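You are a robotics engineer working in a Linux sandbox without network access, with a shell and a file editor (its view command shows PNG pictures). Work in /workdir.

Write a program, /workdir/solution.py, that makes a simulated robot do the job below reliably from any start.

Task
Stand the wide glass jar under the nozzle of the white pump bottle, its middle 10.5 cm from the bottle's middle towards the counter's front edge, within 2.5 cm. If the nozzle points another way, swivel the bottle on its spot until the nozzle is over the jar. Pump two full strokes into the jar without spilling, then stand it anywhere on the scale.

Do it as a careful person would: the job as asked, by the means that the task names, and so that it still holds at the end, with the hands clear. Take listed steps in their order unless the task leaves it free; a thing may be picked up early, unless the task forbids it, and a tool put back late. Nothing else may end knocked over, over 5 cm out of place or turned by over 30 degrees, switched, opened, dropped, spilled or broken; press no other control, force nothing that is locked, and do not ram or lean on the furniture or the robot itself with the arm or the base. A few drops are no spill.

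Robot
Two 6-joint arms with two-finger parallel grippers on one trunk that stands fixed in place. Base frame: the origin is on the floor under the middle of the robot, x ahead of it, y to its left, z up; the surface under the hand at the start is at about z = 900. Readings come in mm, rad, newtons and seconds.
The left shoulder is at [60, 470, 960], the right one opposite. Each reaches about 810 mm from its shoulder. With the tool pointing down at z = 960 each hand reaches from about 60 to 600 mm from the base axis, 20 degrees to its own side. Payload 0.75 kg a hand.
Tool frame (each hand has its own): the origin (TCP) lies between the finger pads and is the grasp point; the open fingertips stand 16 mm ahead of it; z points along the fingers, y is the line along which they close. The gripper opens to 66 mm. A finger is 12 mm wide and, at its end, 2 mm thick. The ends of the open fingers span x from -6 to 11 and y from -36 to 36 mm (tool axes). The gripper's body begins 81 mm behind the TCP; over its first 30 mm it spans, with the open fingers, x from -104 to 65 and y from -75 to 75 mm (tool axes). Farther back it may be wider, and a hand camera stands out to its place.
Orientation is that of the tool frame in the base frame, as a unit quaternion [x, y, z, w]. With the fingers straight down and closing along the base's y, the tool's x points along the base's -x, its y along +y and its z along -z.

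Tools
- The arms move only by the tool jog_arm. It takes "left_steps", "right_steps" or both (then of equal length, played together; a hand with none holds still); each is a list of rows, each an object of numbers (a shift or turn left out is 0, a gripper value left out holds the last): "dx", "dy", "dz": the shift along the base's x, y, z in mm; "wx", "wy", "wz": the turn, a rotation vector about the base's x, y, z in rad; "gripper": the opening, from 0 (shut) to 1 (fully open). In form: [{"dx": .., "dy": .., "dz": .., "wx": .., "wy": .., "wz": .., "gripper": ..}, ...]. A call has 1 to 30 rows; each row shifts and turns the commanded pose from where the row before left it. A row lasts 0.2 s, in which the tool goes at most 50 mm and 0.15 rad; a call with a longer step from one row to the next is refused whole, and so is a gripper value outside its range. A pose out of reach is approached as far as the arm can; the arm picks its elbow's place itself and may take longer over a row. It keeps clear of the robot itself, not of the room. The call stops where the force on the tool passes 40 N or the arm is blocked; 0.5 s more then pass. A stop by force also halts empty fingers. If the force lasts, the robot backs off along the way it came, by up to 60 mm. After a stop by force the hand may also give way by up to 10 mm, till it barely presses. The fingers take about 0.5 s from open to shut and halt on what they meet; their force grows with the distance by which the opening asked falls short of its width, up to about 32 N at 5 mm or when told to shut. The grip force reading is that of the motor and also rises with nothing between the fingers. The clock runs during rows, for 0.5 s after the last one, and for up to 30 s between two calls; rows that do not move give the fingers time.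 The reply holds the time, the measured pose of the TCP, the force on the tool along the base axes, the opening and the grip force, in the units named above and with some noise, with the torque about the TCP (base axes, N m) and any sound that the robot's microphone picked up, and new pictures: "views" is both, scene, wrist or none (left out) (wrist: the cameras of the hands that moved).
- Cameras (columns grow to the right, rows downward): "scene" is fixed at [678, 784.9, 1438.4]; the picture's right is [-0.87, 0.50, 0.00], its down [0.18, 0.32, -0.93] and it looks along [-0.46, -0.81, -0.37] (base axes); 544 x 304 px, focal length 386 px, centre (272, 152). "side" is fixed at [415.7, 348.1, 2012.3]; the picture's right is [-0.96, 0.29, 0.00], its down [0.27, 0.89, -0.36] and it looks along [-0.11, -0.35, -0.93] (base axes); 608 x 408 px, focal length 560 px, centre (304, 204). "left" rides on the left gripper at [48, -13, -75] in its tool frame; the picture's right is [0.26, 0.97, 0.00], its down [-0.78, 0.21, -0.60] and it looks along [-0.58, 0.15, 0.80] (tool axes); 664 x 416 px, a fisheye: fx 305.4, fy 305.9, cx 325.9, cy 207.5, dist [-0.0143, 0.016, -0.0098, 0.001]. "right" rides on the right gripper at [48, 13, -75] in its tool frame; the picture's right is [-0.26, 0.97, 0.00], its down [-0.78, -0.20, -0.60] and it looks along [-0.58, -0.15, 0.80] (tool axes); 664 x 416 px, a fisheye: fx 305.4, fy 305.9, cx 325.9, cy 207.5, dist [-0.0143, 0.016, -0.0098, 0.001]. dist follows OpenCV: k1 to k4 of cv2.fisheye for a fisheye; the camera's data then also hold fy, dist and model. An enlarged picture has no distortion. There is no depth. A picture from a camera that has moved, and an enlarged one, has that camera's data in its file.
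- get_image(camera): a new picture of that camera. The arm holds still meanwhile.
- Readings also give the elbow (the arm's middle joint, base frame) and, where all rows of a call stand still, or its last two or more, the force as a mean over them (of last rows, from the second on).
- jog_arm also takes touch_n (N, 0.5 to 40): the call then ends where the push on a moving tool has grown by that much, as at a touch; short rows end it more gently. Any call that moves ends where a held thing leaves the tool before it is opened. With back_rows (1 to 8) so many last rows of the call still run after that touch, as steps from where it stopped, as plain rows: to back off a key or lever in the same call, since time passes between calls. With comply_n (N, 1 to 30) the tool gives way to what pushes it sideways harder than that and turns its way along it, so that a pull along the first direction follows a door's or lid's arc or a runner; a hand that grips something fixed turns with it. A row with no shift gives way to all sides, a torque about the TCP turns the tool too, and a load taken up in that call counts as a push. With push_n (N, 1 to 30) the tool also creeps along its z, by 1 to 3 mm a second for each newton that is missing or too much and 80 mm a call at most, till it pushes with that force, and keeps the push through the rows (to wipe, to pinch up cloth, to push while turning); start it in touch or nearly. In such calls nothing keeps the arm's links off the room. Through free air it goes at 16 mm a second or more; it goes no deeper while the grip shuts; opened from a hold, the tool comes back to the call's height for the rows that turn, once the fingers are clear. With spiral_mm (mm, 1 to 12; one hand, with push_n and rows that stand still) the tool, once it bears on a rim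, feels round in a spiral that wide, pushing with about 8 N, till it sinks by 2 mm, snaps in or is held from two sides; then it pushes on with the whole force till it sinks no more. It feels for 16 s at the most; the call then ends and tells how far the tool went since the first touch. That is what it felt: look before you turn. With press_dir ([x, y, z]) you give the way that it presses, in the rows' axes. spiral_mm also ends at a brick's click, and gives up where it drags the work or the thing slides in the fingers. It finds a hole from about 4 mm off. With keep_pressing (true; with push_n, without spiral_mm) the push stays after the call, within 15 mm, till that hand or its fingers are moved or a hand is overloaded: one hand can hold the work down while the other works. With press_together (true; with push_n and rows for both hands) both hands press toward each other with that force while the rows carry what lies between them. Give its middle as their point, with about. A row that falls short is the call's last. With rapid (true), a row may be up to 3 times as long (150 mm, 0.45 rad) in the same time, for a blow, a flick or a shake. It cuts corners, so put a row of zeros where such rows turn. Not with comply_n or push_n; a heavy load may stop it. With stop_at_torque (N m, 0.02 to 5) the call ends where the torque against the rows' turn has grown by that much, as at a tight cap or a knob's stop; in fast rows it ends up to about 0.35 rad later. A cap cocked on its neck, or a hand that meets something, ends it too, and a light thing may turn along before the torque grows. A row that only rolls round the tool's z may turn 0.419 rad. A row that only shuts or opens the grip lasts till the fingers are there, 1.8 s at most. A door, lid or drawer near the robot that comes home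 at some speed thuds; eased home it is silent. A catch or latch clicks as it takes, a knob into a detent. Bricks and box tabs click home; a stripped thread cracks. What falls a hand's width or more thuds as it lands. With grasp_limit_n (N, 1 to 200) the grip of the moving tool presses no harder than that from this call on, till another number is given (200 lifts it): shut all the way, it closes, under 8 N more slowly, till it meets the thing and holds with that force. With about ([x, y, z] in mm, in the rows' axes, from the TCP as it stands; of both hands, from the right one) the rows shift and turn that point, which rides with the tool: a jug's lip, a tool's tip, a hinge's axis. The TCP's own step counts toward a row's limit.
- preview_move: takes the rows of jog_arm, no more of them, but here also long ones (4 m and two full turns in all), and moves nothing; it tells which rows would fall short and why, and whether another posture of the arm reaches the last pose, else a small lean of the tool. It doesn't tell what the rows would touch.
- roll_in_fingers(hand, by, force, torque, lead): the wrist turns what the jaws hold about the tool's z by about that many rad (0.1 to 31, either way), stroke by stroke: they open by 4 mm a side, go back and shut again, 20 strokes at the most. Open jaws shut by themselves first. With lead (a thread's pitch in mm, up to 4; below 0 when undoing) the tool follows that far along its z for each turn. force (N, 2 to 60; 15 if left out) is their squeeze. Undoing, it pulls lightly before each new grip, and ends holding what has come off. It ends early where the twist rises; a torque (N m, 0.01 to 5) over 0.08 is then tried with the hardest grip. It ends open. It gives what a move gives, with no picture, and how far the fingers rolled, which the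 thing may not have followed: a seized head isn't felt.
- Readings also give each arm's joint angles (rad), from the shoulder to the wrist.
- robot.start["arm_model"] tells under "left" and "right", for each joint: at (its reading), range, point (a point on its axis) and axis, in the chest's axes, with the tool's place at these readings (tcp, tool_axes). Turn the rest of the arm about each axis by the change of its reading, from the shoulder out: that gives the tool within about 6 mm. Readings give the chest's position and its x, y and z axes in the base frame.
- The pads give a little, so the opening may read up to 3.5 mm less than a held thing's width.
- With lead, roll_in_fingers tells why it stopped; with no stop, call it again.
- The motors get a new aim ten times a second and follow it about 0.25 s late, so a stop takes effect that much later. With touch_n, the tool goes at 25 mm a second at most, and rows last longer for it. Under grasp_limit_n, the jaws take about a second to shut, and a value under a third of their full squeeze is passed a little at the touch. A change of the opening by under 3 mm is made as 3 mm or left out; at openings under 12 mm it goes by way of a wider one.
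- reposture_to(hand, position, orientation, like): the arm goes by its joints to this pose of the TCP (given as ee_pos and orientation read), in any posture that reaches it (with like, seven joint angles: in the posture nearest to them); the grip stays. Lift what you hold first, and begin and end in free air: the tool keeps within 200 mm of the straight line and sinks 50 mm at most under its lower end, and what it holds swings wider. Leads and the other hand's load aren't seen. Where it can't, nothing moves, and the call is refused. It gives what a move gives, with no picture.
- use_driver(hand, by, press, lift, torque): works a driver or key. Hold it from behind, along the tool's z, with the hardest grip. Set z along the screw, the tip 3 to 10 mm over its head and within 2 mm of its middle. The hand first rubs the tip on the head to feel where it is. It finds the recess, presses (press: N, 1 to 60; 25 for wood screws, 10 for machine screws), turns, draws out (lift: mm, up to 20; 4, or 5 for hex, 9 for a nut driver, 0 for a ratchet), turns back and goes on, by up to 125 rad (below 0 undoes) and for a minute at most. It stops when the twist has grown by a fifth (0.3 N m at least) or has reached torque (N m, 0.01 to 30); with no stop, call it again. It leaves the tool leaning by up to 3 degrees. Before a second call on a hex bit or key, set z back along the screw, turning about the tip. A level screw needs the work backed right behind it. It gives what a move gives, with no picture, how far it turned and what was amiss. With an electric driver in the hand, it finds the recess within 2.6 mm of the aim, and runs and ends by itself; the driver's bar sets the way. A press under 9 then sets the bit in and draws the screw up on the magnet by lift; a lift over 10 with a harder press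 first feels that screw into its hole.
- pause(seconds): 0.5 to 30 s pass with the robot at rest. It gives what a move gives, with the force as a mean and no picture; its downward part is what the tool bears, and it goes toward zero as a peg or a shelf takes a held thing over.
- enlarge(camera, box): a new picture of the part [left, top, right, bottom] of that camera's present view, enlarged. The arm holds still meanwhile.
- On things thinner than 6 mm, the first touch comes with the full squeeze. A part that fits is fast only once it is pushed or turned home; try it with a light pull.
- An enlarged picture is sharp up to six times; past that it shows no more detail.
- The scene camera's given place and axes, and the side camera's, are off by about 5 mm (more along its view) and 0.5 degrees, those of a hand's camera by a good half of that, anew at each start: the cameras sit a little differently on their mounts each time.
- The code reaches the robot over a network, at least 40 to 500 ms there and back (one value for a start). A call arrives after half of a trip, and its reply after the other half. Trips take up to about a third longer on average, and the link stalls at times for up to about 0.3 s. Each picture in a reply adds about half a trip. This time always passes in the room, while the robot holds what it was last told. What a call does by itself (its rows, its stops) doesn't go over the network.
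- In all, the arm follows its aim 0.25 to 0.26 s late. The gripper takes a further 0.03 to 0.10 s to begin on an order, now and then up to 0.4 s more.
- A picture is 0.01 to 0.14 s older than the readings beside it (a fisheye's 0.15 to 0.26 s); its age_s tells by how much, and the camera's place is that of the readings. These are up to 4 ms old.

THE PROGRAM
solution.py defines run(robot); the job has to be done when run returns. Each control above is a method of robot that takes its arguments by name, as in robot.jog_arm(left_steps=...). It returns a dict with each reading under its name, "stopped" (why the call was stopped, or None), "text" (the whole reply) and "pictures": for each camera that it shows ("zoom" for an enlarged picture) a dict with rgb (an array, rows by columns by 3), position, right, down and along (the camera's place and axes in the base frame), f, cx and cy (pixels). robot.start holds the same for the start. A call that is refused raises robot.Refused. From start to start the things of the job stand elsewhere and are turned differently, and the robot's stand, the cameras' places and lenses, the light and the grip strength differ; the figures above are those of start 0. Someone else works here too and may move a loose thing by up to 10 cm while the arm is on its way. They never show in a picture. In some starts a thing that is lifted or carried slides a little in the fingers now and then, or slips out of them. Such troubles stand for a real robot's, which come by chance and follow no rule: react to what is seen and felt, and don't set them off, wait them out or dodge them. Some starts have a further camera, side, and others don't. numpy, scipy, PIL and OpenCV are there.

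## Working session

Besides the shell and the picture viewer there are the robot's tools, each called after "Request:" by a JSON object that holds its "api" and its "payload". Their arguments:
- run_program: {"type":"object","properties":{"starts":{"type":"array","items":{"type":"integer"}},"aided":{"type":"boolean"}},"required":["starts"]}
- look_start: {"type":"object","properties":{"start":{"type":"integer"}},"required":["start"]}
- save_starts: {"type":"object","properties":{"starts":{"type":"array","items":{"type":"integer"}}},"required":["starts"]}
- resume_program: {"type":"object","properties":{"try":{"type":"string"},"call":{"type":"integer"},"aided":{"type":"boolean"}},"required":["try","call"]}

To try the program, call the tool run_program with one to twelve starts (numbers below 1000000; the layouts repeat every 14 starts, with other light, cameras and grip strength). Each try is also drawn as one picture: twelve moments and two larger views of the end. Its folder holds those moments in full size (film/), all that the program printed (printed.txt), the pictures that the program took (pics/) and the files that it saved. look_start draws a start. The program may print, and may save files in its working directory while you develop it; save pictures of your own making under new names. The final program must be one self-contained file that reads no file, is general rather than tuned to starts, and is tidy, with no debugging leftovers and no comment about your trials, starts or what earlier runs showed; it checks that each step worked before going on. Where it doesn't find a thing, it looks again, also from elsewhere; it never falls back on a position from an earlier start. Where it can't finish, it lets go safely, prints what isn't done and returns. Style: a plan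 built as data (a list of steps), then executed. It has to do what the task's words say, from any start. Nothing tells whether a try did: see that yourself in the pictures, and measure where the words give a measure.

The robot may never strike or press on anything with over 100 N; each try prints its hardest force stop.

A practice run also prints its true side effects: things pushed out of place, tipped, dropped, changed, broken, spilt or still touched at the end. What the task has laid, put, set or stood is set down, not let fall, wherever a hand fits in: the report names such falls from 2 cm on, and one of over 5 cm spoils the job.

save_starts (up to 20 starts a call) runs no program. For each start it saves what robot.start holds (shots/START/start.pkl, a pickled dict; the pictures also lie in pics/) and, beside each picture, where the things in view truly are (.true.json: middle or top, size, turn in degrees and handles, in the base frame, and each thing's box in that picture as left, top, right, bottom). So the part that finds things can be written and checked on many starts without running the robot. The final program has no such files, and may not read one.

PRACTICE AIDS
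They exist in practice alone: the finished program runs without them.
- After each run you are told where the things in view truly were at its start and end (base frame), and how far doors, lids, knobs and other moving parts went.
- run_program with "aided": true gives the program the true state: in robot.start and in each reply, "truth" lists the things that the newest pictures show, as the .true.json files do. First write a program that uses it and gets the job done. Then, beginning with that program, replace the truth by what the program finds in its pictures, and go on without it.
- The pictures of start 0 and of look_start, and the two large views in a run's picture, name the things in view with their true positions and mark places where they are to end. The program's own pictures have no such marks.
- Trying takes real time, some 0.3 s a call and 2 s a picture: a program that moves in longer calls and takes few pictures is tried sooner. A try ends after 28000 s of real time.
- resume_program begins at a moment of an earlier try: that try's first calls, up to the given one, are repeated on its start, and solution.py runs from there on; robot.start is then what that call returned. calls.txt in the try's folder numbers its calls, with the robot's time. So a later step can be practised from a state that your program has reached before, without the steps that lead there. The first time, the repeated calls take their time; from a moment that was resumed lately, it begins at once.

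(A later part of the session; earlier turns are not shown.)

View /workdir/runs/017_start33/film.png

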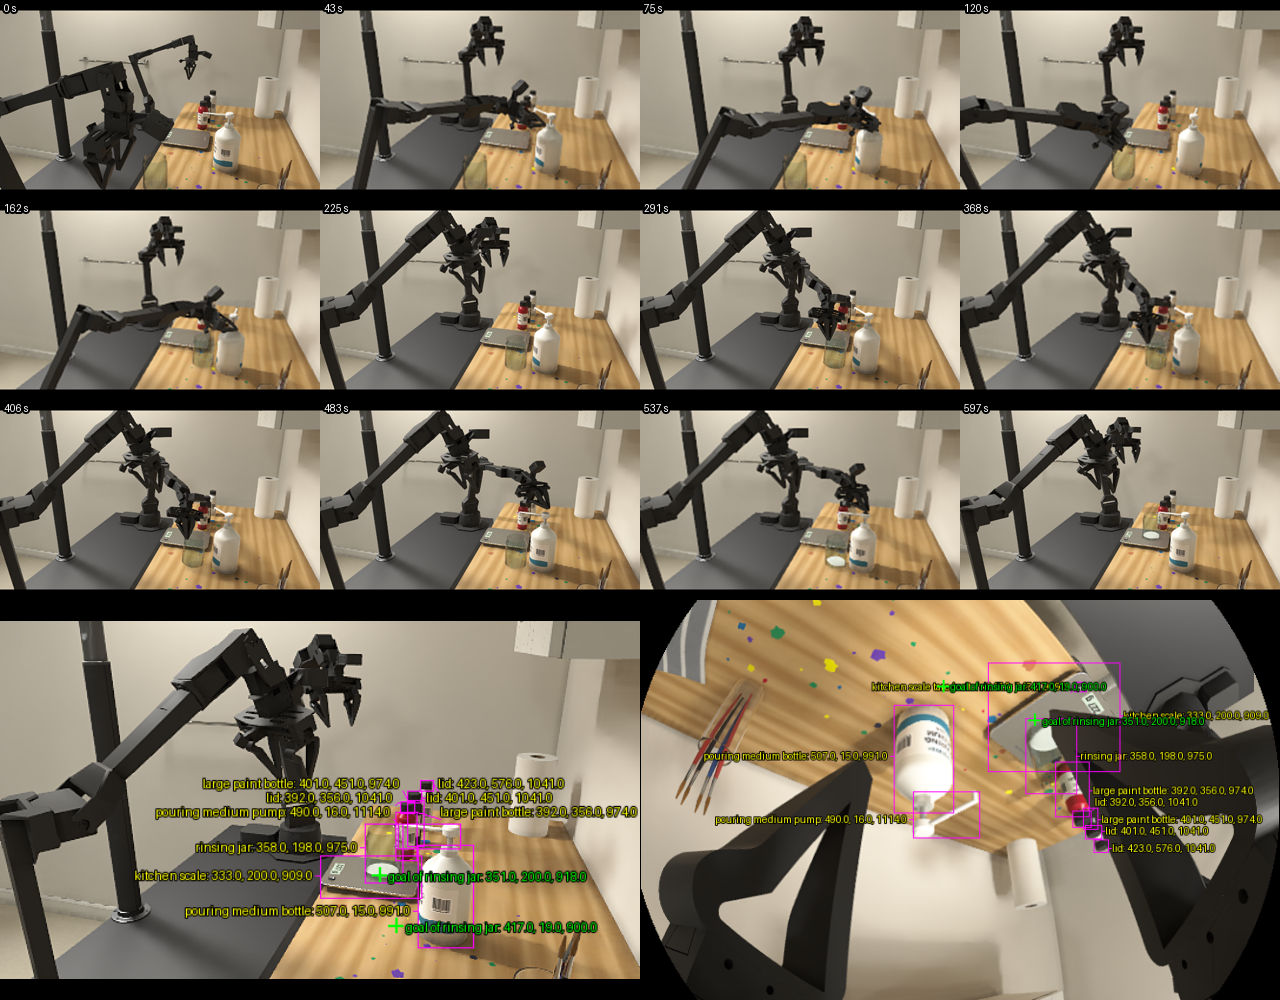

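```bash
cd /workdir; cat mk.sh; wc -l src/*.py; cat src/a.py
```

```text
#!/bin/bash
cd /workdir; cat src/a.py src/s.py src/b.py src/d.py "$@" > solution.py; python3 -m pyflakes solution.py 2>/dev/null; python3 -c "import ast;ast.parse(open('solution.py').read())"; wc -l solution.py
  279 src/a.py
  183 src/b.py
  278 src/d.py
  108 src/s.py
  848 total
"""Stand the jar under the pump's nozzle, pump two strokes into it and stand it on the scale.

Lengths are in mm and angles in rad, in the base frame. A pose is [x, y, z, lean about x, lean about y, yaw].
"""
from collections import namedtuple
from itertools import product

import cv2
import numpy as np
from scipy import ndimage, optimize
from scipy.spatial.transform import Rotation

UP = np.array([0.0, 0.0, 1.0])
FLAT = np.array([1.0, 1.0, 0.0])
DEGREE = np.pi / 180

COUNTER_Z = 900.0
JAR_RADIUS, JAR_HEIGHT, RIM_RADIUS = 42.0, 115.0, 36.5
BOTTLE_RADIUS, COLLAR_HEIGHT, HEAD_HEIGHT = 47.0, 177.0, 226.0
SPOUT_LENGTH, SPOUT_HEIGHT, STROKE = 95.0, 216.0, 20.0
SCALE_HALF, SCALE_HEIGHT, PAN_OFFSET = np.array([110.0, 85.0]), 18.0, 18.0
JAR_PROFILE = [(0, 1), (41.5, 1), (42, 91), (38, 102), (38, 115), (35.5, 115), (35.5, 102)]
PUMP_PROFILE = [(41, 146), (16, 170), (16, 183), (5, 183), (5, 210), (15.5, 210), (15.5, 221), (12, 226), (0, 226)]
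BOTTLE_PROFILE = [(0, 0), (47, 0), (47, 132)] + PUMP_PROFILE
SCALE_CORNERS = [(110, -73), (110, 73), (98, 85), (-98, 85), (-110, 73), (-110, -73), (-98, -85), (98, -85), (110, -73)]


class Trouble(Exception):
    """A step did not go as it should."""


def unit(v):
    return v / (np.linalg.norm(v, axis=-1, keepdims=True) + 1e-9)


def level(heading):
    return np.array([np.cos(heading), np.sin(heading), 0.0])


def bearing(v):
    return np.arctan2(v[1], v[0])


def apart(a, b):
    """Distance as seen from above."""
    return np.linalg.norm(a[..., :2] - b[..., :2], axis=-1)


def wrap(angle):
    return (angle + np.pi) % (2 * np.pi) - np.pi


def turned(rotvec):
    return Rotation.from_rotvec(rotvec).as_matrix()


def lattice(xs, ys, zs, yaws=0.0):
    """All upright poses with these coordinates, indexed by x, y, z and yaw."""
    return np.stack(np.meshgrid(xs, ys, zs, 0.0, 0.0, yaws, indexing="ij"), -1)[:, :, :, 0, 0]


# ---------------------------------------------------------------- outlines in pictures

LIGHT, WARMTH, GREEN, SEEN = range(4)


class View:
    """A picture as colour cues that can be read off at points in the room."""

    def __init__(self, camera, picture, hidden=()):
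        self.camera, self.picture = camera, picture
        self.eye = np.array(picture["position"], float)
        self.axes = np.column_stack([picture[k] for k in ("right", "down", "along")])
        self.on_hand = bool(hidden)
        self.fisheye = picture.get("model") == "fisheye"
        r, g, b = np.moveaxis(np.log(picture["rgb"].astype(np.float32) + 8), 2, 0)
        seen = np.ones(g.shape, np.float32)
        if self.fisheye:
            rows, cols = np.indices(g.shape)
            seen[np.hypot(cols - picture["cx"], rows - picture["cy"]) > 1.06 * picture["f"]] = 0
        for solid in hidden:
            cv2.fillConvexPoly(seen, cv2.convexHull(self.pixels(solid).astype(np.int32)), 0)
        light = (r + g + b) / 3
        light -= np.percentile(light[seen > 0], 80)
        self.cues = np.dstack([light, r - b, 1.5 * g - r - 0.5 * b, seen]).astype(np.float32)
        self.blurred = {}

    def pixels(self, points):
        p = self.picture
        x, y, z = np.moveaxis(((points - self.eye) @ self.axes).astype(np.float32), -1, 0)
        if self.fisheye:
            off = np.hypot(x, y) + 1e-6
            angle = np.minimum(np.arctan2(off, z), 1.5)
            gain = angle * np.polyval([*p["dist"][::-1], 1], angle ** 2) / off
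        else:
            gain = 1 / np.maximum(z, 1)
        cols, rows = p["cx"] + p["f"] * gain * x, p["cy"] + p.get("fy", p["f"]) * gain * y
        return np.stack([cols - 0.5, rows - 0.5], -1).astype(np.float32)

    def pixel_size(self, point):
        return np.linalg.norm(point - self.eye) / self.picture["f"]

    def sample(self, points, blur):
        blur = round(max(0.6, blur), 1)
        if blur not in self.blurred:
            self.blurred[blur] = cv2.GaussianBlur(self.cues, (0, 0), blur)
        return cv2.remap(self.blurred[blur], self.pixels(points), None, cv2.INTER_LINEAR)


class Turned:
    """Outline of a solid of revolution with a profile of (radius, height) corners."""

    def __init__(self, profile, spacing):
        corners = np.array(profile, float)
        along = np.diff(corners, axis=0)
        lengths = np.linalg.norm(along, axis=1)
        normals = unit(along[:, ::-1] * [1, -1])
        flanks, rings = [], []
        for start, step, length, normal in zip(corners, along, lengths, normals):
            n = int(np.ceil(length / spacing))
            if normal[0] > 0.1:
                flanks += [[*(start + step * (i + 0.5) / n), *normal, length / n, side] for i in range(n) for side in (-1, 1)]
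        for corner, before, after in zip(corners[1:], normals, normals[1:]):
            n = int(np.ceil(2 * np.pi * corner[0] / spacing))
            if before[0] * after[1] > before[1] * after[0]:
                rings += [[*corner, *before, *after, 2 * np.pi * corner[0] / n, 2 * np.pi * i / n] for i in range(n)]
        self.flanks, self.rings = np.array(flanks).T, np.array(rings).T

    def outline(self, eyes):
        """Points, outward normals and apparent lengths, for eyes (n, 3) in the solid's own frame."""
        far, high = np.hypot(eyes[:, :1], eyes[:, 1:2]) + 1e-6, eyes[:, 2:]
        r, z, nr, nz, length, side = self.flanks
        cos = (nr * r + nz * (z - high)) / (nr * far)
        flank = r, z, nr, nz, side * np.arccos(np.clip(cos, -1, 1)), -nz, 0, nr, length * (abs(cos) < 1)
        r, z, nr, nz, mr, mz, length, turn = self.rings
        out, up = far * np.cos(turn) - r, high - z
        a, b = nr * out + nz * up, mr * out + mz * up
        ring = r, z, abs(b) * nr + abs(a) * mr, abs(b) * nz + abs(a) * mz, turn, 0, 1, 0, length * (a * b < 0)
        both = [np.hstack(pair) for pair in zip(np.broadcast_arrays(*flank), np.broadcast_arrays(*ring))]
        r, z, nr, nz, turn, tr, tt, tz, length = (v[:, both[-1].any(axis=0)] for v in both)
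        turn = turn + np.arctan2(eyes[:, 1:2], eyes[:, :1])
        c, s = np.cos(turn), np.sin(turn)
        points = np.stack([r * c, r * s, z], -1)
        across = np.cross(np.stack([tr * c - tt * s, tr * s + tt * c, tz], -1), unit(points - eyes[:, None]))
        outward = np.sign(np.sum(across * np.stack([nr * c, nr * s, nz], -1), -1, keepdims=True))
        return points, outward * unit(across), length * np.linalg.norm(across, axis=-1)


class Slab:
    """Outline of a flat thing whose corners run anticlockwise."""

    def __init__(self, corners, thickness, spacing):
        corners = np.array([(x, y, 0.0) for x, y in corners])
        points, tangents = [], []
        for start, step in zip(corners, np.diff(corners, axis=0)):
            n = int(np.ceil(np.linalg.norm(step) / spacing))
            points += [start + step * (i + 0.5) / n for i in range(n)]
            tangents += [step / n] * n
        self.points, self.tangents, self.thickness = np.array(points), np.array(tangents), thickness

    def outline(self, eyes):
        averted = np.cross(self.tangents, eyes[:, None] - self.points)[..., 2:] > 0
        points = self.points + averted * self.thickness * UP
        across = np.cross(self.tangents, unit(eyes[:, None] - points))
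        return points, unit(across), np.linalg.norm(across, axis=-1)


class Rod:
    """Outline of a thin round bar."""

    def __init__(self, start, end, radius, count):
        self.points = np.tile(np.linspace(start, end, count), (2, 1))
        self.tangents = np.repeat([np.subtract(end, start), np.subtract(start, end)], count, axis=0)
        self.radius = radius

    def outline(self, eyes):
        normals = unit(np.cross(self.tangents, eyes[:, None] - self.points))
        return self.points + self.radius * normals, normals, np.ones(normals.shape[:2])


def tinted_glass(inside, outside):
    step = inside - outside
    glassy = (abs(step[..., LIGHT] + 0.2) < 0.55) & (abs(step[..., WARMTH]) < 0.4) & (inside[..., LIGHT] > -1.4)
    return glassy * (0.55 * np.tanh(step[..., GREEN] / 0.03) - 0.45 * np.tanh(step[..., LIGHT] / 0.12))


def white_body(inside, outside):
    step = inside - outside
    white = np.clip((0.6 - inside[..., WARMTH]) / 0.2, 0, 1) * (inside[..., LIGHT] > -1.0)
    return white * np.tanh(np.hypot(np.minimum(step[..., WARMTH], 0) / 0.35, step[..., LIGHT] / 0.4)) - 0.3 * (1 - white)


def white_line(inside, outside):
    step = inside - outside
    white = (inside[..., WARMTH] < 0.55) & (inside[..., LIGHT] > -0.7)
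    return white * np.tanh(np.maximum(-step[..., WARMTH] / 0.3, 0) + np.maximum(step[..., LIGHT] / 0.25, 0))


def pale_edge(inside, outside):
    step = inside - outside
    return (inside[..., LIGHT] > -1.2) * np.tanh(np.hypot(step[..., WARMTH] / 0.2, step[..., LIGHT] / 0.15))


def grey_on_wood(inside, outside):
    return np.where(inside[..., WARMTH] < 0.5, np.tanh((outside - inside)[..., WARMTH] / 0.3), -0.5)


def wood_on_grey(inside, outside):
    return grey_on_wood(outside, inside)


class Model:
    """A shape, the evidence for it across its outline, the height it leans about and the score that counts as seen."""

    def __init__(self, name, shape, evidence, pivot, enough):
        self.name, self.shape, self.evidence, self.pivot, self.enough = name, shape, evidence, pivot * UP, enough

    def outline(self, view, poses):
        axes = turned(poses[:, 3:] * FLAT) @ turned(poses[:, 3:] * UP)
        feet = poses[:, :3] + self.pivot - axes @ self.pivot
        points, normals, weights = self.shape.outline(np.einsum("ni,nij->nj", view.eye - feet, axes))
        return feet[:, None] + points @ axes.transpose(0, 2, 1), normals @ axes.transpose(0, 2, 1), weights

    def score(self, view, poses, slack):
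        """The mean evidence along the outline at each pose, read slack mm to either side of it."""
        flat = poses.reshape(-1, 6)
        scores = []
        for part in np.array_split(flat, len(flat) // 1500 + 1):
            points, normals, weights = self.outline(view, part)
            pixel = view.pixel_size(part[:, :3].mean(0) + self.pivot)
            reach = max(slack, 1.3 * pixel)
            inside, outside = (view.sample(points + side * reach * normals, 0.5 * reach / pixel) for side in (-1, 1))
            seen = weights * (np.minimum(inside[..., SEEN], outside[..., SEEN]) > 0.9)
            scores.append(np.sum(seen * self.evidence(inside, outside), 1) / (0.65 * seen.sum(1) + 0.35 * weights.sum(1) + 1e-6))
        return np.concatenate(scores).reshape(poses.shape[:-1])


JAR = Model("jar", Turned(JAR_PROFILE, 9), tinted_glass, JAR_HEIGHT, 0.33)
BOTTLE = Model("bottle", Turned(BOTTLE_PROFILE, 9), white_body, 113, 0.42)
SPOUT = Model("nozzle", Rod((22, 0, SPOUT_HEIGHT), (93, 0, SPOUT_HEIGHT), 3.7, 16), white_line, 113, 0.6)
PUMP = Model("pump head", Turned([(44, 138)] + PUMP_PROFILE, 4), pale_edge, SPOUT_HEIGHT, 0.4)
SCALE = Model("scale", Slab(SCALE_CORNERS, SCALE_HEIGHT, 15), grey_on_wood, SCALE_HEIGHT / 2, 0.38)
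EDGE = Model("counter's front edge", Slab([(0, -400), (0, 400)], 0, 12), wood_on_grey, 0, 0.25)


def refine(merit, guess, spread, slacks, count):
    """Cross-entropy search for the best merit(candidates, slack) while the slack shrinks."""
    noise = np.random.default_rng(0)
    best, free = np.array(guess, float), np.flatnonzero(spread)
    cov = np.diag(np.array(spread, float)[free] ** 2)
    for slack in slacks:
        candidates = np.tile(best, (count, 1))
        candidates[1:, free] += noise.multivariate_normal(np.zeros(len(free)), cov, count - 1)
        elite = candidates[np.argsort(-merit(candidates, slack))[:count // 10]]
        best = elite[:count // 25].mean(0)
        off = (elite - best)[:, free]
        cov = 0.25 * cov + 0.9 * off.T @ off / len(off)
    return best


def fit(model, view, candidates, expected, doubt):
    """The pose that fits best near the candidates, or None where the view doesn't show the thing there.

    doubt tells how far each part of the pose may stray from the expected one; 0 keeps that part fixed.
    """
    doubt = np.array(doubt, float)

    def merit(poses, slack):
        return model.score(view, poses, slack) - 0.006 * np.sum(((poses - expected) / np.where(doubt, doubt, np.inf)) ** 2, -1)

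    spread = np.minimum(doubt, [4, 4, 4, 0.08, 0.08, 0.08])
    slacks = [4, 3, 3, 2, 2, 1.5, 1.5, 1, 1, 1, 1] if view.on_hand else [4, 3, 2, 2, 1]
    candidates, poses = candidates.reshape(-1, 6), []
    candidates = candidates[np.argsort(-merit(candidates, 3.5))]
    while len(candidates) and len(poses) < 5:
        poses.append(refine(merit, candidates[0], spread, slacks, 150))
        candidates = candidates[np.linalg.norm(candidates - candidates[0], axis=1) > 6]
    pose = poses[np.argmax(merit(np.array(poses), 1))]
    return pose if model.score(view, pose, 1) >= model.enough else None
```

```bash
cd /workdir; cat src/s.py src/b.py
```

```text
# ---------------------------------------------------------------- where the things are

LEANING_RISE = 7.0


def counter(step, yaws=0.0):
    return lattice(np.arange(230, 720, step), np.arange(-420, 421, step), COUNTER_Z, yaws)


def sight(model, views, poses):
    """Finds where in the lattice of poses all views together show the thing best; gives its pose in each view."""
    step = apart(poses[0, 0, 0, 0], poses[1, 0, 0, 0])
    scores = [model.score(view, poses, step / 2) for view in views]
    margins = [int((55 if view.on_hand else 32) / step) for view in views]
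    total = sum(ndimage.maximum_filter(score, (2 * m + 1, 2 * m + 1, 1, 1)).clip(0) ** 2 for score, m in zip(scores, margins))
    x, y, layer, yaw = np.unravel_index(np.argmax(total), total.shape)
    fits = {}
    for view, score, m in zip(views, scores, margins):
        near = np.s_[max(x - m, 0):x + m + 1, max(y - m, 0):y + m + 1, layer, yaw]
        guess = poses[near].reshape(-1, 6)[np.argmax(score[near])]
        askew = [15, 3 * DEGREE, 3 * DEGREE] if view.on_hand else [0, 0, 0]
        fits[view] = fit(model, view, guess, guess, [40, 40, *askew, np.ptp(poses[..., 5])])
    fits = {view: pose for view, pose in fits.items() if pose is not None}
    if len(fits) < 2:
        raise Trouble(f"the {model.name} is not to be seen")
    return fits


def reconcile(views, sightings):
    """The places of several things, from their poses in views that each sit a little off as a whole."""
    rows = []
    for thing, fits in enumerate(sightings):
        for view, pose in fits.items():
            ray = unit(pose[:3] - view.eye)
            along = unit(ray[:2])
            across_doubt, along_doubt = view.pixel_size(pose[:3]) * np.array([3, 8] if view.on_hand else [1, 1]) / [1, -ray[2]]
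            weights = np.array([along[::-1] * [-1, 1] / across_doubt, along / along_doubt])
            rows.append((thing, len(sightings) + views.index(view), weights, pose[:2]))

    def misfit(unknowns):
        found = unknowns.reshape(-1, 2)
        return np.ravel([[w @ (found[thing] + found[view] - seen), w @ found[view] / 5] for thing, view, w, seen in rows])

    guess = [np.median(list(fits.values()), axis=0)[:2] for fits in sightings] + [np.zeros(2)] * len(views)
    return optimize.least_squares(misfit, np.ravel(guess), loss="soft_l1").x.reshape(-1, 2)[:len(sightings)]


def best_yaw(model, yaws, curves):
    """The yaw at which the views' scores agree best."""
    best = np.argmax(ndimage.gaussian_filter1d(np.sum(np.clip(curves, 0, 1) ** 2, 0), 1.5, mode="wrap"))
    if np.take(curves, range(best - 2, best + 3), axis=1, mode="wrap").max() < model.enough:
        raise Trouble(f"the {model.name} is not to be seen")
    return yaws[best]


class Survey:
    """The feet of the jar, the bottle and the scale, the jar's tilt, and the ways that the nozzle and the counter's front face."""

    def __init__(self, views):
        scales = sight(SCALE, views, counter(16, np.arange(-90, 90, 15) * DEGREE))
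        yaw = np.angle(sum(np.exp(2j * pose[5]) for pose in scales.values())) / 2
        self.scale_axes = turned(yaw * UP)
        self.scale = np.append(reconcile(views, [scales]), COUNTER_Z)
        bottles = sight(BOTTLE, views, counter(10))
        jars = sight(JAR, views, np.concatenate([self.jar_poses(tilt * DEGREE) for tilt in (0, 14, 21)], 2))
        self.sightings = {JAR: jars, BOTTLE: bottles, SCALE: scales}
        places = reconcile(views, list(self.sightings.values()))
        self.jar, self.bottle, self.scale = (np.append(place, COUNTER_Z) for place in places)
        tilt = np.median(list(jars.values()), axis=0)[3:]
        leaning = np.linalg.norm(tilt) > 9 * DEGREE
        self.jar[2], self.tilt = self.support(self.jar, 0) + leaning * LEANING_RISE, leaning * tilt
        self.pan = self.scale + PAN_OFFSET * self.scale_axes[:, 0] + SCALE_HEIGHT * UP

        yaws = np.arange(0, 360, 3) * DEGREE
        self.nozzle = best_yaw(SPOUT, yaws, [SPOUT.score(view, lattice(0, 0, 0, yaws) + pose, 1).ravel() for view, pose in bottles.items()])
        yaws = np.arange(150, 210) * DEGREE
        edges = lattice(np.arange(130, 420, 6), 0, COUNTER_Z, yaws)
        self.front = best_yaw(EDGE, yaws, [EDGE.score(view, edges, 4).max(0).ravel() for view in views])

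    def support(self, places, margin):
        """The height of what lies under the places, with the scale taken as larger by the margin."""
        over_scale = np.all(abs((places - self.scale) @ self.scale_axes)[..., :2] < SCALE_HALF + margin, -1)
        return COUNTER_Z + SCALE_HEIGHT * over_scale

    def jar_poses(self, tilt):
        """The jar all over the counter and the scale; where it could have come down on the scale's edge, leaning by the tilt."""
        poses = counter(10)
        local = (poses[..., :3] - self.scale) @ self.scale_axes
        outward = (np.sign(local[..., :2]) * (abs(local[..., :2]) - SCALE_HALF).clip(0)) @ self.scale_axes.T[:2]
        leaning = (tilt > 0) & (abs(np.linalg.norm(outward, axis=-1) - 58) < 35)
        poses[..., 2] = self.support(poses[..., :3], 0) + leaning * LEANING_RISE
        poses[leaning, 3:] = tilt * np.cross(UP, unit(outward[leaning]))
        return poses

    def bottle_points(self):
        """Points on the bottle and its spout, for the hand to keep clear of."""
        rings = [(BOTTLE_RADIUS, z) for z in (100, 116)] + BOTTLE_PROFILE[2:]
        body = [r * level(a) + z * UP for (r, z), a in product(rings, np.arange(0, 360, 15) * DEGREE)]
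        spout = [r * level(self.nozzle) + (SPOUT_HEIGHT + z) * UP for r, z in product(np.linspace(20, SPOUT_LENGTH + 4, 9), (4, -12))]
        return self.bottle + np.array(body + spout)

    def confirm(self, model, views):
        """Makes sure that new pictures from the same cameras show the thing where it was."""
        poses = {view.camera: pose for view, pose in self.sightings[model].items()}
        if not any(model.score(view, poses[view.camera], 2) >= model.enough for view in views if view.camera in poses):
            raise Trouble(f"the {model.name} is not where it was")


# ---------------------------------------------------------------- the arms

FULLY_OPEN, WRIST_TO_TOOL, EASY_STRETCH, WRIST_ROLL = 66.0, 200.0, 575.0, 3
JOINT_PLAY, SHOULDER_PLAY_PER_MM = np.array([0.25, 0.6, 1.35, 0.45, 0.55, 0.45]) * DEGREE, 0.0042 * DEGREE
HAND_BOXES = np.array([
    [(-16, -32, -20), (16, 32, 16)], [(-27, -46, -72), (30, 46, -20)], [(-20, -75, -97), (30, 75, -72)],
    [(30, -38, -100), (65, 38, -65)], [(-113, -26, -137), (-45, 26, -96)], [(-45, -45, -200), (45, 45, -97)],
])
FINGER_EDGE = np.array([[16.4, 15, -20], [8.4, 0.3, 16.5], [-1.9, 0.1, 16.5], [-15.4, 4, -20]])
FINGER_PARTS = [
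    [(8.5, 0, 16.5), (-2, 0, 16.5), (-16, 4, -20), (22, 4, -20), (17, 15, -20), (-12, 15, -20)],
    [(-16, 4, -20), (22, 4, -20), (22, 20, -25), (-16, 20, -25), (-27, 6, -46), (30, 6, -46), (30, 26, -46), (-27, 26, -46)],
    [(-27, 6, -46), (30, 6, -46), (30, 26, -46), (-27, 26, -46), (-20, 7, -70), (20, 7, -70), (20, 27, -70), (-20, 27, -70)],
]


def finger(points, side, width):
    return (np.array(points, float) + [0, width / 2, 0]) * [1, side, 1]


def mount_error(view, place, axes, width):
    """How far the fingers appear from where the hand camera's data put them, in tool axes."""
    share = (np.arange(8)[:, None, None] + 0.5) / 8
    corners = [finger(FINGER_EDGE, side, width) for side in (-1, 1)]
    points = np.vstack([(c[:-1] + share * np.diff(c, axis=0)).reshape(-1, 3) for c in corners])
    along = np.vstack([np.tile(np.diff(c, axis=0), (8, 1)) * side for c, side in zip(corners, (-1, 1))])
    outward = unit(np.cross(along, (view.eye - place) @ axes - points))

    def merit(shifts, slack):
        inside, outside = (view.sample(place + (points + shifts[:, None] + side * slack * outward) @ axes.T, 1.7 * slack)
                           for side in (-1, 1))
        return np.tanh((np.exp(outside) - np.exp(inside))[..., LIGHT] / 0.6).mean(1)

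    return refine(merit, np.zeros(3), [3, 3, 3], [3, 2, 1.5, 1, 1, 0.7, 0.5, 0.5], 250)


def tool_axes(heading, pitch):
    """The tool's axes when it points along heading, tipped down by pitch, and closes level."""
    return Rotation.from_euler("ZY", [heading, np.pi / 2 + pitch]).as_matrix()


def clearance(place, axes, obstacles):
    """The least distance from the hand to the obstacles' points."""
    local = ((obstacles - place) @ axes)[:, None]
    return np.linalg.norm(local - np.clip(local, HAND_BOXES[:, 0], HAND_BOXES[:, 1]), axis=-1).min()


def twist(start, end):
    """The shift and turn from one (place, axes) of the tool to another."""
    return np.r_[end[0] - start[0], Rotation.from_matrix(end[1] @ start[1].T).as_rotvec()]


def moved(start, by):
    return start[0] + by[:3], turned(by[3:]) @ start[1]


def row_count(by, pace):
    return int(max(np.linalg.norm(by[:3]), 330 * np.linalg.norm(by[3:])) / pace) + 1


class Arm:
    """One arm with soft joints that stick: each follows its command only once that leads by enough.

    aim is the commanded pose, counted so that a joint leads by 0 while it turns forward and by minus
    its play while it turns back.
    """

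    def __init__(self, robot, name, side):
        self.robot, self.name, self.side = robot, name, side
        self.model = {key: np.array(value) for key, value in robot.start["arm_model"][name].items()}
        self.joints = np.flatnonzero(self.model["axis"].any(axis=1))
        self.shoulder = self.model["point"][1] + robot.start["chest position"]
        self.read(robot.start)
        self.aim = self.pose
        self.mount = mount_error(View(name, robot.start["pictures"][name]), *self.pose, self.width)

    def read(self, reply):
        self.place = np.array(reply[f"{self.name}_ee_pos"], float)
        self.axes = Rotation.from_quat(reply[f"{self.name}_orientation"]).as_matrix()
        self.pose = self.place, self.axes
        self.angles = np.array(reply[f"{self.name}_joint angles"], float)[self.joints]
        self.force = np.array(reply[f"{self.name}_contact_force"], float)
        self.width = reply[f"{self.name}_width"]

    def linkage(self, angles):
        """The Jacobian at these joint angles, and each joint's play, which at the shoulder grows with the reach."""
        points, axes = np.vstack([self.model["point"][self.joints], self.model["tcp"]]), self.model["axis"][self.joints]
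        for i, change in enumerate(angles - self.model["at"][self.joints]):
            turn = turned(change * axes[i])
            points[i:], axes[i:] = points[i] + (points[i:] - points[i]) @ turn.T, axes[i:] @ turn.T
        play = JOINT_PLAY + SHOULDER_PLAY_PER_MM * apart(points[4], points[1]) * (np.arange(6) == 1)
        return np.hstack([np.cross(axes, points[-1] - points[:-1]), axes]).T, play

    def jog(self, rows):
        for first in range(0, len(rows), 30):
            reply = self.robot.jog_arm(**{f"{self.name}_steps": rows[first:first + 30]})
            self.read(reply)
            if reply["stopped"]:
                self.aim = self.pose
                raise Trouble(f"the {self.name} arm {reply['stopped']}")
            if "out of reach" in reply["text"]:
                self.reposture(*self.pose, reply[f"{self.name}_joint angles"])
                raise Trouble(f"the {self.name} arm can't reach that pose")

    def reposture(self, place, axes, like):
        self.read(self.robot.reposture_to(hand=self.name, position=place.tolist(),
                                          orientation=Rotation.from_matrix(axes).as_quat().tolist(), like=list(like)))
        self.aim = place, axes

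    def command(self, aims, pace):
        """Takes the commanded pose through the aims, by no more than pace mm a row."""
        rows = []
        for aim in aims:
            by, self.aim = twist(self.aim, aim), aim
            count = row_count(by, pace)
            rows += [dict(zip(("dx", "dy", "dz", "wx", "wy", "wz"), (by / count).tolist()))] * count
        self.jog(rows)

    def press(self, by, pace):
        self.command([moved(self.aim, by)], pace)

    def relax(self):
        """Brings the command to where no joint pushes either way."""
        jacobian, play = self.linkage(self.angles)
        self.command([moved(self.pose, jacobian @ (-play / 2))], 10)

    def move(self, place, axes, pace):
        """Moves straight to the pose, taking up each joint's play before it has to turn."""
        start, first, way = self.pose, self.angles, twist(self.pose, (place, axes))
        count = row_count(way, pace)
        jacobian, play = self.linkage(first)
        angles, lead, aims = first, np.linalg.solve(jacobian, twist(start, self.aim)), []
        for done in range(count + 1):
            jacobian, play = self.linkage(angles)
            rates = np.linalg.solve(jacobian, way)
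            sense = np.sign(rates) * (abs(rates) > 0.15 * DEGREE)
            middle = np.where(sense, 0.75 * sense, 0) - 0.5
            free = np.where(sense, 0.25, 0.5)
            lead = np.clip(lead, (middle - free) * play, (middle + free) * play)
            aims.append(moved(moved(start, way * done / count), jacobian @ lead))
            angles = angles + rates / count
        self.command(aims, max(pace + 5, 15))
        jacobian, play = self.linkage(self.angles)
        turning = sense * (self.angles - first) > 0.3 * DEGREE
        lead = np.linalg.solve(jacobian, twist(self.pose, self.aim))
        if abs(lead).max() < 8 * DEGREE:
            self.aim = moved(self.aim, jacobian @ (turning * (-play * (sense < 0) - lead)))

    def go(self, place, axes, pace, within):
        """Moves to the pose and makes up for the miss."""
        for _ in range(3):
            self.move(place, axes, pace)
            pace = min(pace, 8)
            if np.linalg.norm(place - self.place) < within:
                break

    def grip(self, width):
        self.jog([{"gripper": width / FULLY_OPEN}] + [{"dz": 0}] * 3)

    def view(self):
        picture = dict(self.robot.get_image(camera=self.name)["pictures"][self.name])
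        picture["position"] = picture["position"] - self.axes @ self.mount
        fingers = [finger(part, side, self.width) for part, side in product(FINGER_PARTS, (-1, 1))]
        return View(self.name, picture, [self.place + part @ self.axes.T for part in fingers])

    def stretch(self, place, axes):
        """How far the wrist is from the shoulder at this pose of the tool."""
        return np.linalg.norm(place - WRIST_TO_TOOL * axes[:, 2] - self.shoulder)

    def look_out(self, focus):
        """Draws the open hand back and up, to where its camera overlooks the focus."""
        heading = bearing(focus - self.shoulder)
        reach = np.clip(apart(focus, self.shoulder) - 280, 200, 370)
        place, axes = self.shoulder + reach * level(heading) + 300 * UP, tool_axes(heading, 66 * DEGREE)
        if abs(self.angles[WRIST_ROLL]) > np.pi / 2:
            self.press(np.r_[place - self.place, 0, 0, 0], 20)
            self.reposture(place, axes, self.model["at"].tolist())
        if np.linalg.norm(place - self.place) > 40:
            self.go(place, axes, 35, 40)
        if self.width < FULLY_OPEN - 5:
            self.grip(FULLY_OPEN)
```

```bash
cd /workdir; cat src/d.py
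```

```text
def look_closely(arm, model, expected, wide, doubt, lean_doubt):
    """The thing's pose in the hand's own camera, which shares the errors of the arm's readings."""
    steps = np.linspace(-wide, wide, 13)
    candidates = lattice(steps, steps, np.arange(-16, 17, 4)) + expected
    pose = fit(model, arm.view(), candidates, expected, [doubt, doubt, min(doubt, 12), lean_doubt, lean_doubt, 0])
    if pose is None or np.linalg.norm((pose - expected)[:3]) > wide + 6:
        raise Trouble(f"the {model.name} is not where it was")
    return pose


# ---------------------------------------------------------------- carrying the jar

PINCH_OPENING, PINCH_CANT, HELD_WIDTH, EMPTY_WIDTH = 40.0, 17 * DEGREE, (3.0, 10.0), 1.5
LIFT, BERTH = 19.0, 145.0


class Pinch:
    """The jar is wider than the jaws, so it is held by its rim: on the given side, with one finger inside."""

    def __init__(self, arm, side, pitch):
        self.arm, self.side, self.pitch = arm, side, pitch

    def pose(self, foot, lean=np.eye(3), up=0, back=0):
        shoulder = self.arm.shoulder
        heading = bearing(foot - shoulder) + self.side * np.arcsin(RIM_RADIUS / apart(foot, shoulder))
        ahead = level(heading)
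        place = foot + JAR_HEIGHT * UP + lean @ (self.side * RIM_RADIUS * np.cross(UP, ahead) + 4 * UP - 5 * ahead)
        return place + up * UP - back * ahead, lean @ turned(self.side * PINCH_CANT * ahead) @ tool_axes(heading, self.pitch)

    def awkwardness(self, feet, obstacles):
        """Grows as the hand nears the obstacles, the arm straightens, or the hand leaves the side that faces the robot."""
        poses = [self.pose(foot, up=up, back=back) for foot in feet for up, back in ((0, 0), (40, 0), (50, 70))]
        tight = max(13 - min(clearance(*pose, obstacles) for pose in poses), 0)
        stretch = max(self.arm.stretch(*self.pose(foot, up=LIFT)) for foot in feet)
        outer = self.side == self.arm.side
        return 8 * tight + stretch + 4 * max(stretch - EASY_STRETCH, 0) + 20 * outer - 4 * self.pitch / DEGREE

    def take(self, foot, tilt):
        """Closes in on the jar by the hand's camera and grips it; gives its foot and lean as the arm's readings have them."""
        arm = self.arm
        arm.go(*self.pose(foot, up=60, back=min(125, apart(foot, arm.shoulder) - 290)), 30, 10)
        arm.grip(PINCH_OPENING)
        jar = look_closely(arm, JAR, np.append(foot, tilt), 30, 50, 5 * DEGREE)
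        for up, back, pace, within in ((35, 10, 15, 6), (0, 0, 6, 2.5)):
            arm.go(*self.pose(jar[:3], turned(jar[3:]), up, back), pace, within)
            jar = look_closely(arm, JAR, jar, 20, 10, 1.2 * DEGREE)
        arm.grip(0)
        if not HELD_WIDTH[0] < arm.width < HELD_WIDTH[1]:
            raise Trouble("the fingers missed the jar's rim")
        return jar[:3], turned(jar[3:])

    def set_down(self, height):
        """Lowers the hand to just over the height at which the jar should stand, and on until it sinks no more."""
        arm = self.arm
        arm.move(arm.place - max(arm.place[2] - height - 5, 4) * UP, arm.axes, 4)
        for _ in range(10):
            before = arm.place[2]
            arm.press(np.r_[-4 * UP, 0, 0, 0], 3)
            if before - arm.place[2] < 1.3:
                break
        arm.relax()

    def let_go(self):
        arm = self.arm
        arm.grip(PINCH_OPENING)
        arm.go(arm.place + 40 * UP, arm.axes, 8, 16)
        arm.move(arm.place + 30 * UP - 80 * unit(arm.axes[:, 2] * FLAT), arm.axes, 20)


def way_round(bottle, start, goal):
    """Places between start and goal that give the bottle a wide berth."""
    shares = np.linspace(0, 1, int(apart(start, goal) / 55) + 2)[1:-1]
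    angles = bearing(start - bottle) + shares * wrap(bearing(goal - bottle) - bearing(start - bottle))
    radii = np.interp(shares, [0, 1], [apart(start, bottle), apart(goal, bottle)]).clip(BERTH)
    return [bottle + r * level(a) for r, a in zip(radii, angles)]


def carry(job, goal):
    """Stands the jar at the goal. It halts only where the jar could stand, and sets it down there if the hold gets poor."""
    scene = job.scene
    pinches = [Pinch(*choice) for choice in product(job.arms, (-1, 1), (45 * DEGREE, 40 * DEGREE))]
    pinch = min(pinches, key=lambda pinch: pinch.awkwardness((scene.jar, goal), scene.bottle_points()))
    arm, way = pinch.arm, way_round(scene.bottle, scene.jar, goal)
    height = scene.support(np.array([scene.jar, *way, goal]), JAR_RADIUS + 20).max() + LIFT
    halts = [place for place in way if scene.support(place, JAR_RADIUS + 15) == scene.support(place, -JAR_RADIUS)]
    try:
        foot, lean = pinch.take(scene.jar, scene.tilt)
        bias, lean, over = foot - scene.jar, lean @ turned(-scene.tilt), scene.jar
        try:
            for place in [scene.jar, *halts, goal]:
                if arm.width < HELD_WIDTH[0]:
                    raise Trouble("the jar slides in the fingers")
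                if place is goal:
                    scene.confirm(BOTTLE, job.views(but=arm))
                arm.go(*pinch.pose(place * FLAT + height * UP + bias, lean), 12, 3 if place is goal else 7)
                over = place
        finally:
            if arm.width > EMPTY_WIDTH:
                pinch.set_down(pinch.pose(over * FLAT + scene.support(over, 0) * UP + bias, lean)[0][2])
    finally:
        pinch.let_go()
    job.focus = (goal + scene.bottle) / 2


# ---------------------------------------------------------------- working the pump

FINGERTIP = np.array([8.5, 0.0, 16.5])
PRESS_OPENING, PRESS_STAGE, PRESS_NOD, FIRM_PRESS = 8.0, 10.0, 0.08 * DEGREE, 36.0
COLLAR_OPENING, COLLAR_WIDTH = 52.0, (26.0, 36.0)
SWIVEL_STAGE, SWIVEL_END = 50 * DEGREE, 32 * DEGREE


def pitch_at_pump(arm, bottle):
    """Steep enough to keep the wrist bent, flat enough to reach."""
    return np.interp(apart(bottle, arm.shoulder), [560, 650, 700], [32, 24, 18]) * DEGREE


def near_pump(arm, bottle, axes, offset, stations):
    """Nears the pump by the hand's camera, stopping (up, back) of the place that lies offset from its spout's root; gives that place."""
    ahead, head = unit(axes[:, 2] * FLAT), np.append(bottle, np.zeros(3))
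    searches = [(30, 12, 3 * DEGREE)] + [(15, 5, 1.5 * DEGREE)] * len(stations)
    place = bottle + SPOUT_HEIGHT * UP + offset
    for (up, back), search in zip(stations, searches):
        arm.go(place + up * UP - back * ahead, axes, 10 + back / 10, 6)
        head = look_closely(arm, PUMP, head, *search)
        place = head[:3] + SPOUT_HEIGHT * UP + turned(head[3:]) @ offset
    return place


def press_down(arm, touch):
    """Presses the head from the height of touch until it stops; gives how deep it went.

    The soft arm has to be sent far beyond the head. The command nods and leans outward as the arm
    bends, so that the fingers keep their slant and don't drag the bottle.
    """
    ahead, sent, depths = unit(arm.axes[:, 2] * FLAT), [0], [touch - arm.place[2]]
    try:
        while sent[-1] < 200 and depths[-1] < STROKE + 12:
            stage = PRESS_STAGE if np.linalg.norm(arm.force) < FIRM_PRESS - 8 else PRESS_STAGE / 2
            outward = np.clip(0.09 + arm.force @ ahead / 65, 0, 0.27)
            arm.press(stage * np.r_[outward * ahead - UP, PRESS_NOD * np.cross(UP, ahead)], 5)
            sent.append(sent[-1] + stage)
            depths.append(touch - arm.place[2])
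            stalled = depths[-1] > STROKE - 6 and depths[-1] - np.interp(sent[-1] - 15, sent, depths) < 1.2
            if stalled or (depths[-1] > STROKE + 1 and np.linalg.norm(arm.force) > FIRM_PRESS):
                break
    except Trouble as trouble:
        print(f"The stroke ended early: {trouble}.")
    return max(depths)


def pump(job):
    scene = job.scene
    arm = min(job.arms, key=lambda arm: apart(arm.shoulder, scene.bottle))
    heading = bearing(scene.bottle - arm.shoulder)
    ahead, axes = level(heading), tool_axes(heading, pitch_at_pump(arm, scene.bottle))
    on_head = (HEAD_HEIGHT - SPOUT_HEIGHT) * UP + 5 * ahead - axes @ FINGERTIP
    arm.grip(PRESS_OPENING)
    try:
        touch = near_pump(arm, scene.bottle, axes, on_head, [(5, 140), (22, 60), (18, 0)])
        while job.strokes < STROKES:
            arm.go(touch + 15 * UP, axes, 6, 2.5)
            views = job.views(but=arm)
            scene.confirm(JAR, views)
            scene.confirm(BOTTLE, views)
            raised = arm.aim
            depth = press_down(arm, touch[2])
            full = abs(depth - STROKE) < 7
            job.strokes += full
            arm.command([raised], 8)
            if not full:
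                raise Trouble(f"the hand sank by {depth:.0f} mm, which is not a full stroke")
            arm.go(touch + 15 * UP, axes, 6, 6)
            job.robot.pause(seconds=1.5)
    finally:
        arm.move(arm.place + 25 * UP, arm.axes, 10)
        arm.move(arm.place + 20 * UP - 110 * ahead, arm.axes, 20)


def turn_bottle(job, angle):
    """Takes the bottle by its collar and turns it on its spot, by as much of the angle as one sweep of the hand allows."""
    scene, sense = job.scene, np.sign(angle)
    arm = next(arm for arm in job.arms if arm.side != sense)
    angle = np.clip(angle, -SWIVEL_STAGE, SWIVEL_STAGE)
    heading = bearing(scene.bottle - arm.shoulder) + sense * SWIVEL_END - angle
    axes = tool_axes(heading, pitch_at_pump(arm, scene.bottle) + 3 * DEGREE)
    arm.grip(COLLAR_OPENING)
    try:
        collar = near_pump(arm, scene.bottle, axes, (COLLAR_HEIGHT - SPOUT_HEIGHT) * UP, [(35, 140), (8, 60)])
        arm.go(collar, axes, 6, 2.5)
        arm.grip(0)
        if not COLLAR_WIDTH[0] < arm.width < COLLAR_WIDTH[1]:
            raise Trouble("the fingers missed the bottle's collar")
        collar, axes = arm.pose
        for part in np.linspace(0, angle, int(abs(angle) / (10 * DEGREE)) + 2)[1:]:
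            arm.move(collar, turned(part * UP) @ axes, 10)
        arm.relax()
    finally:
        arm.grip(COLLAR_OPENING)
        arm.move(arm.place - 60 * unit(arm.axes[:, 2] * FLAT) + 8 * UP, arm.axes, 10)
        arm.move(arm.place - 90 * unit(arm.axes[:, 2] * FLAT) + 50 * UP, arm.axes, 20)


def swivel(job):
    scene = job.scene
    turn_bottle(job, wrap(bearing(scene.jar - scene.bottle) - scene.nozzle))


# ---------------------------------------------------------------- the job

JAR_FROM_BOTTLE, STROKES = 103.0, 2
MIDDLE = np.array([430.0, 0.0, COUNTER_Z])
OTHER_FOCI = [MIDDLE + shift for shift in ([0, 0, 0], [-60, -200, 0], [-60, 200, 0], [130, 0, 0])]


class Job:
    def __init__(self, robot):
        self.robot, self.arms = robot, [Arm(robot, "left", 1), Arm(robot, "right", -1)]
        self.fixed_cameras = [name for name in ("scene", "side") if name in robot.start["pictures"]]
        self.focus, self.scene, self.strokes = MIDDLE, None, 0

    def views(self, but=None):
        fixed = [View(name, self.robot.get_image(camera=name)["pictures"][name]) for name in self.fixed_cameras]
        return fixed + [arm.view() for arm in self.arms if arm is not but]

    def survey(self):
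        """Takes the hands clear and finds everything afresh, from other places too if need be."""
        for focus in [self.focus] + OTHER_FOCI:
            try:
                for arm in self.arms:
                    arm.look_out(focus)
                self.scene = Survey(self.views())
                return True
            except Trouble as trouble:
                print(f"Looking again: {trouble}.")
        return False

    def filling_place(self):
        return self.scene.bottle + JAR_FROM_BOTTLE * level(self.scene.front)

    def is_pumped(self):
        return self.strokes >= STROKES

    def jar_is_placed(self):
        return self.is_pumped() or apart(self.scene.jar, self.filling_place()) < 13

    def nozzle_is_over_jar(self):
        return self.is_pumped() or apart(self.scene.jar, self.scene.bottle + SPOUT_LENGTH * level(self.scene.nozzle)) < 25

    def jar_is_on_scale(self):
        return apart(self.scene.jar, self.scene.pan) < 30 and self.is_pumped()


Step = namedtuple("Step", "name do is_done tries")
PLAN = [
    Step("stand the jar in front of the bottle", lambda job: carry(job, job.filling_place()), Job.jar_is_placed, 9),
    Step("swivel the nozzle over the jar", swivel, Job.nozzle_is_over_jar, 8),
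    Step("pump two full strokes", pump, Job.is_pumped, 4),
    Step("stand the jar on the scale", lambda job: carry(job, job.scene.pan), Job.jar_is_on_scale, 9),
]


def run(robot):
    """Looks, does the first step of the plan that isn't done, and looks again."""
    job, tried, undone = Job(robot), [], PLAN
    while job.survey():
        undone = [step for step in PLAN if not step.is_done(job)]
        if not undone or tried.count(undone[0]) == undone[0].tries:
            break
        tried.append(undone[0])
        print(f"Next: {undone[0].name}.")
        try:
            undone[0].do(job)
        except (Trouble, robot.Refused) as trouble:
            print(f"That did not work: {trouble}.")
    print(f"Not done: {'; '.join(step.name for step in undone)}." if undone else "The job is done.")
```

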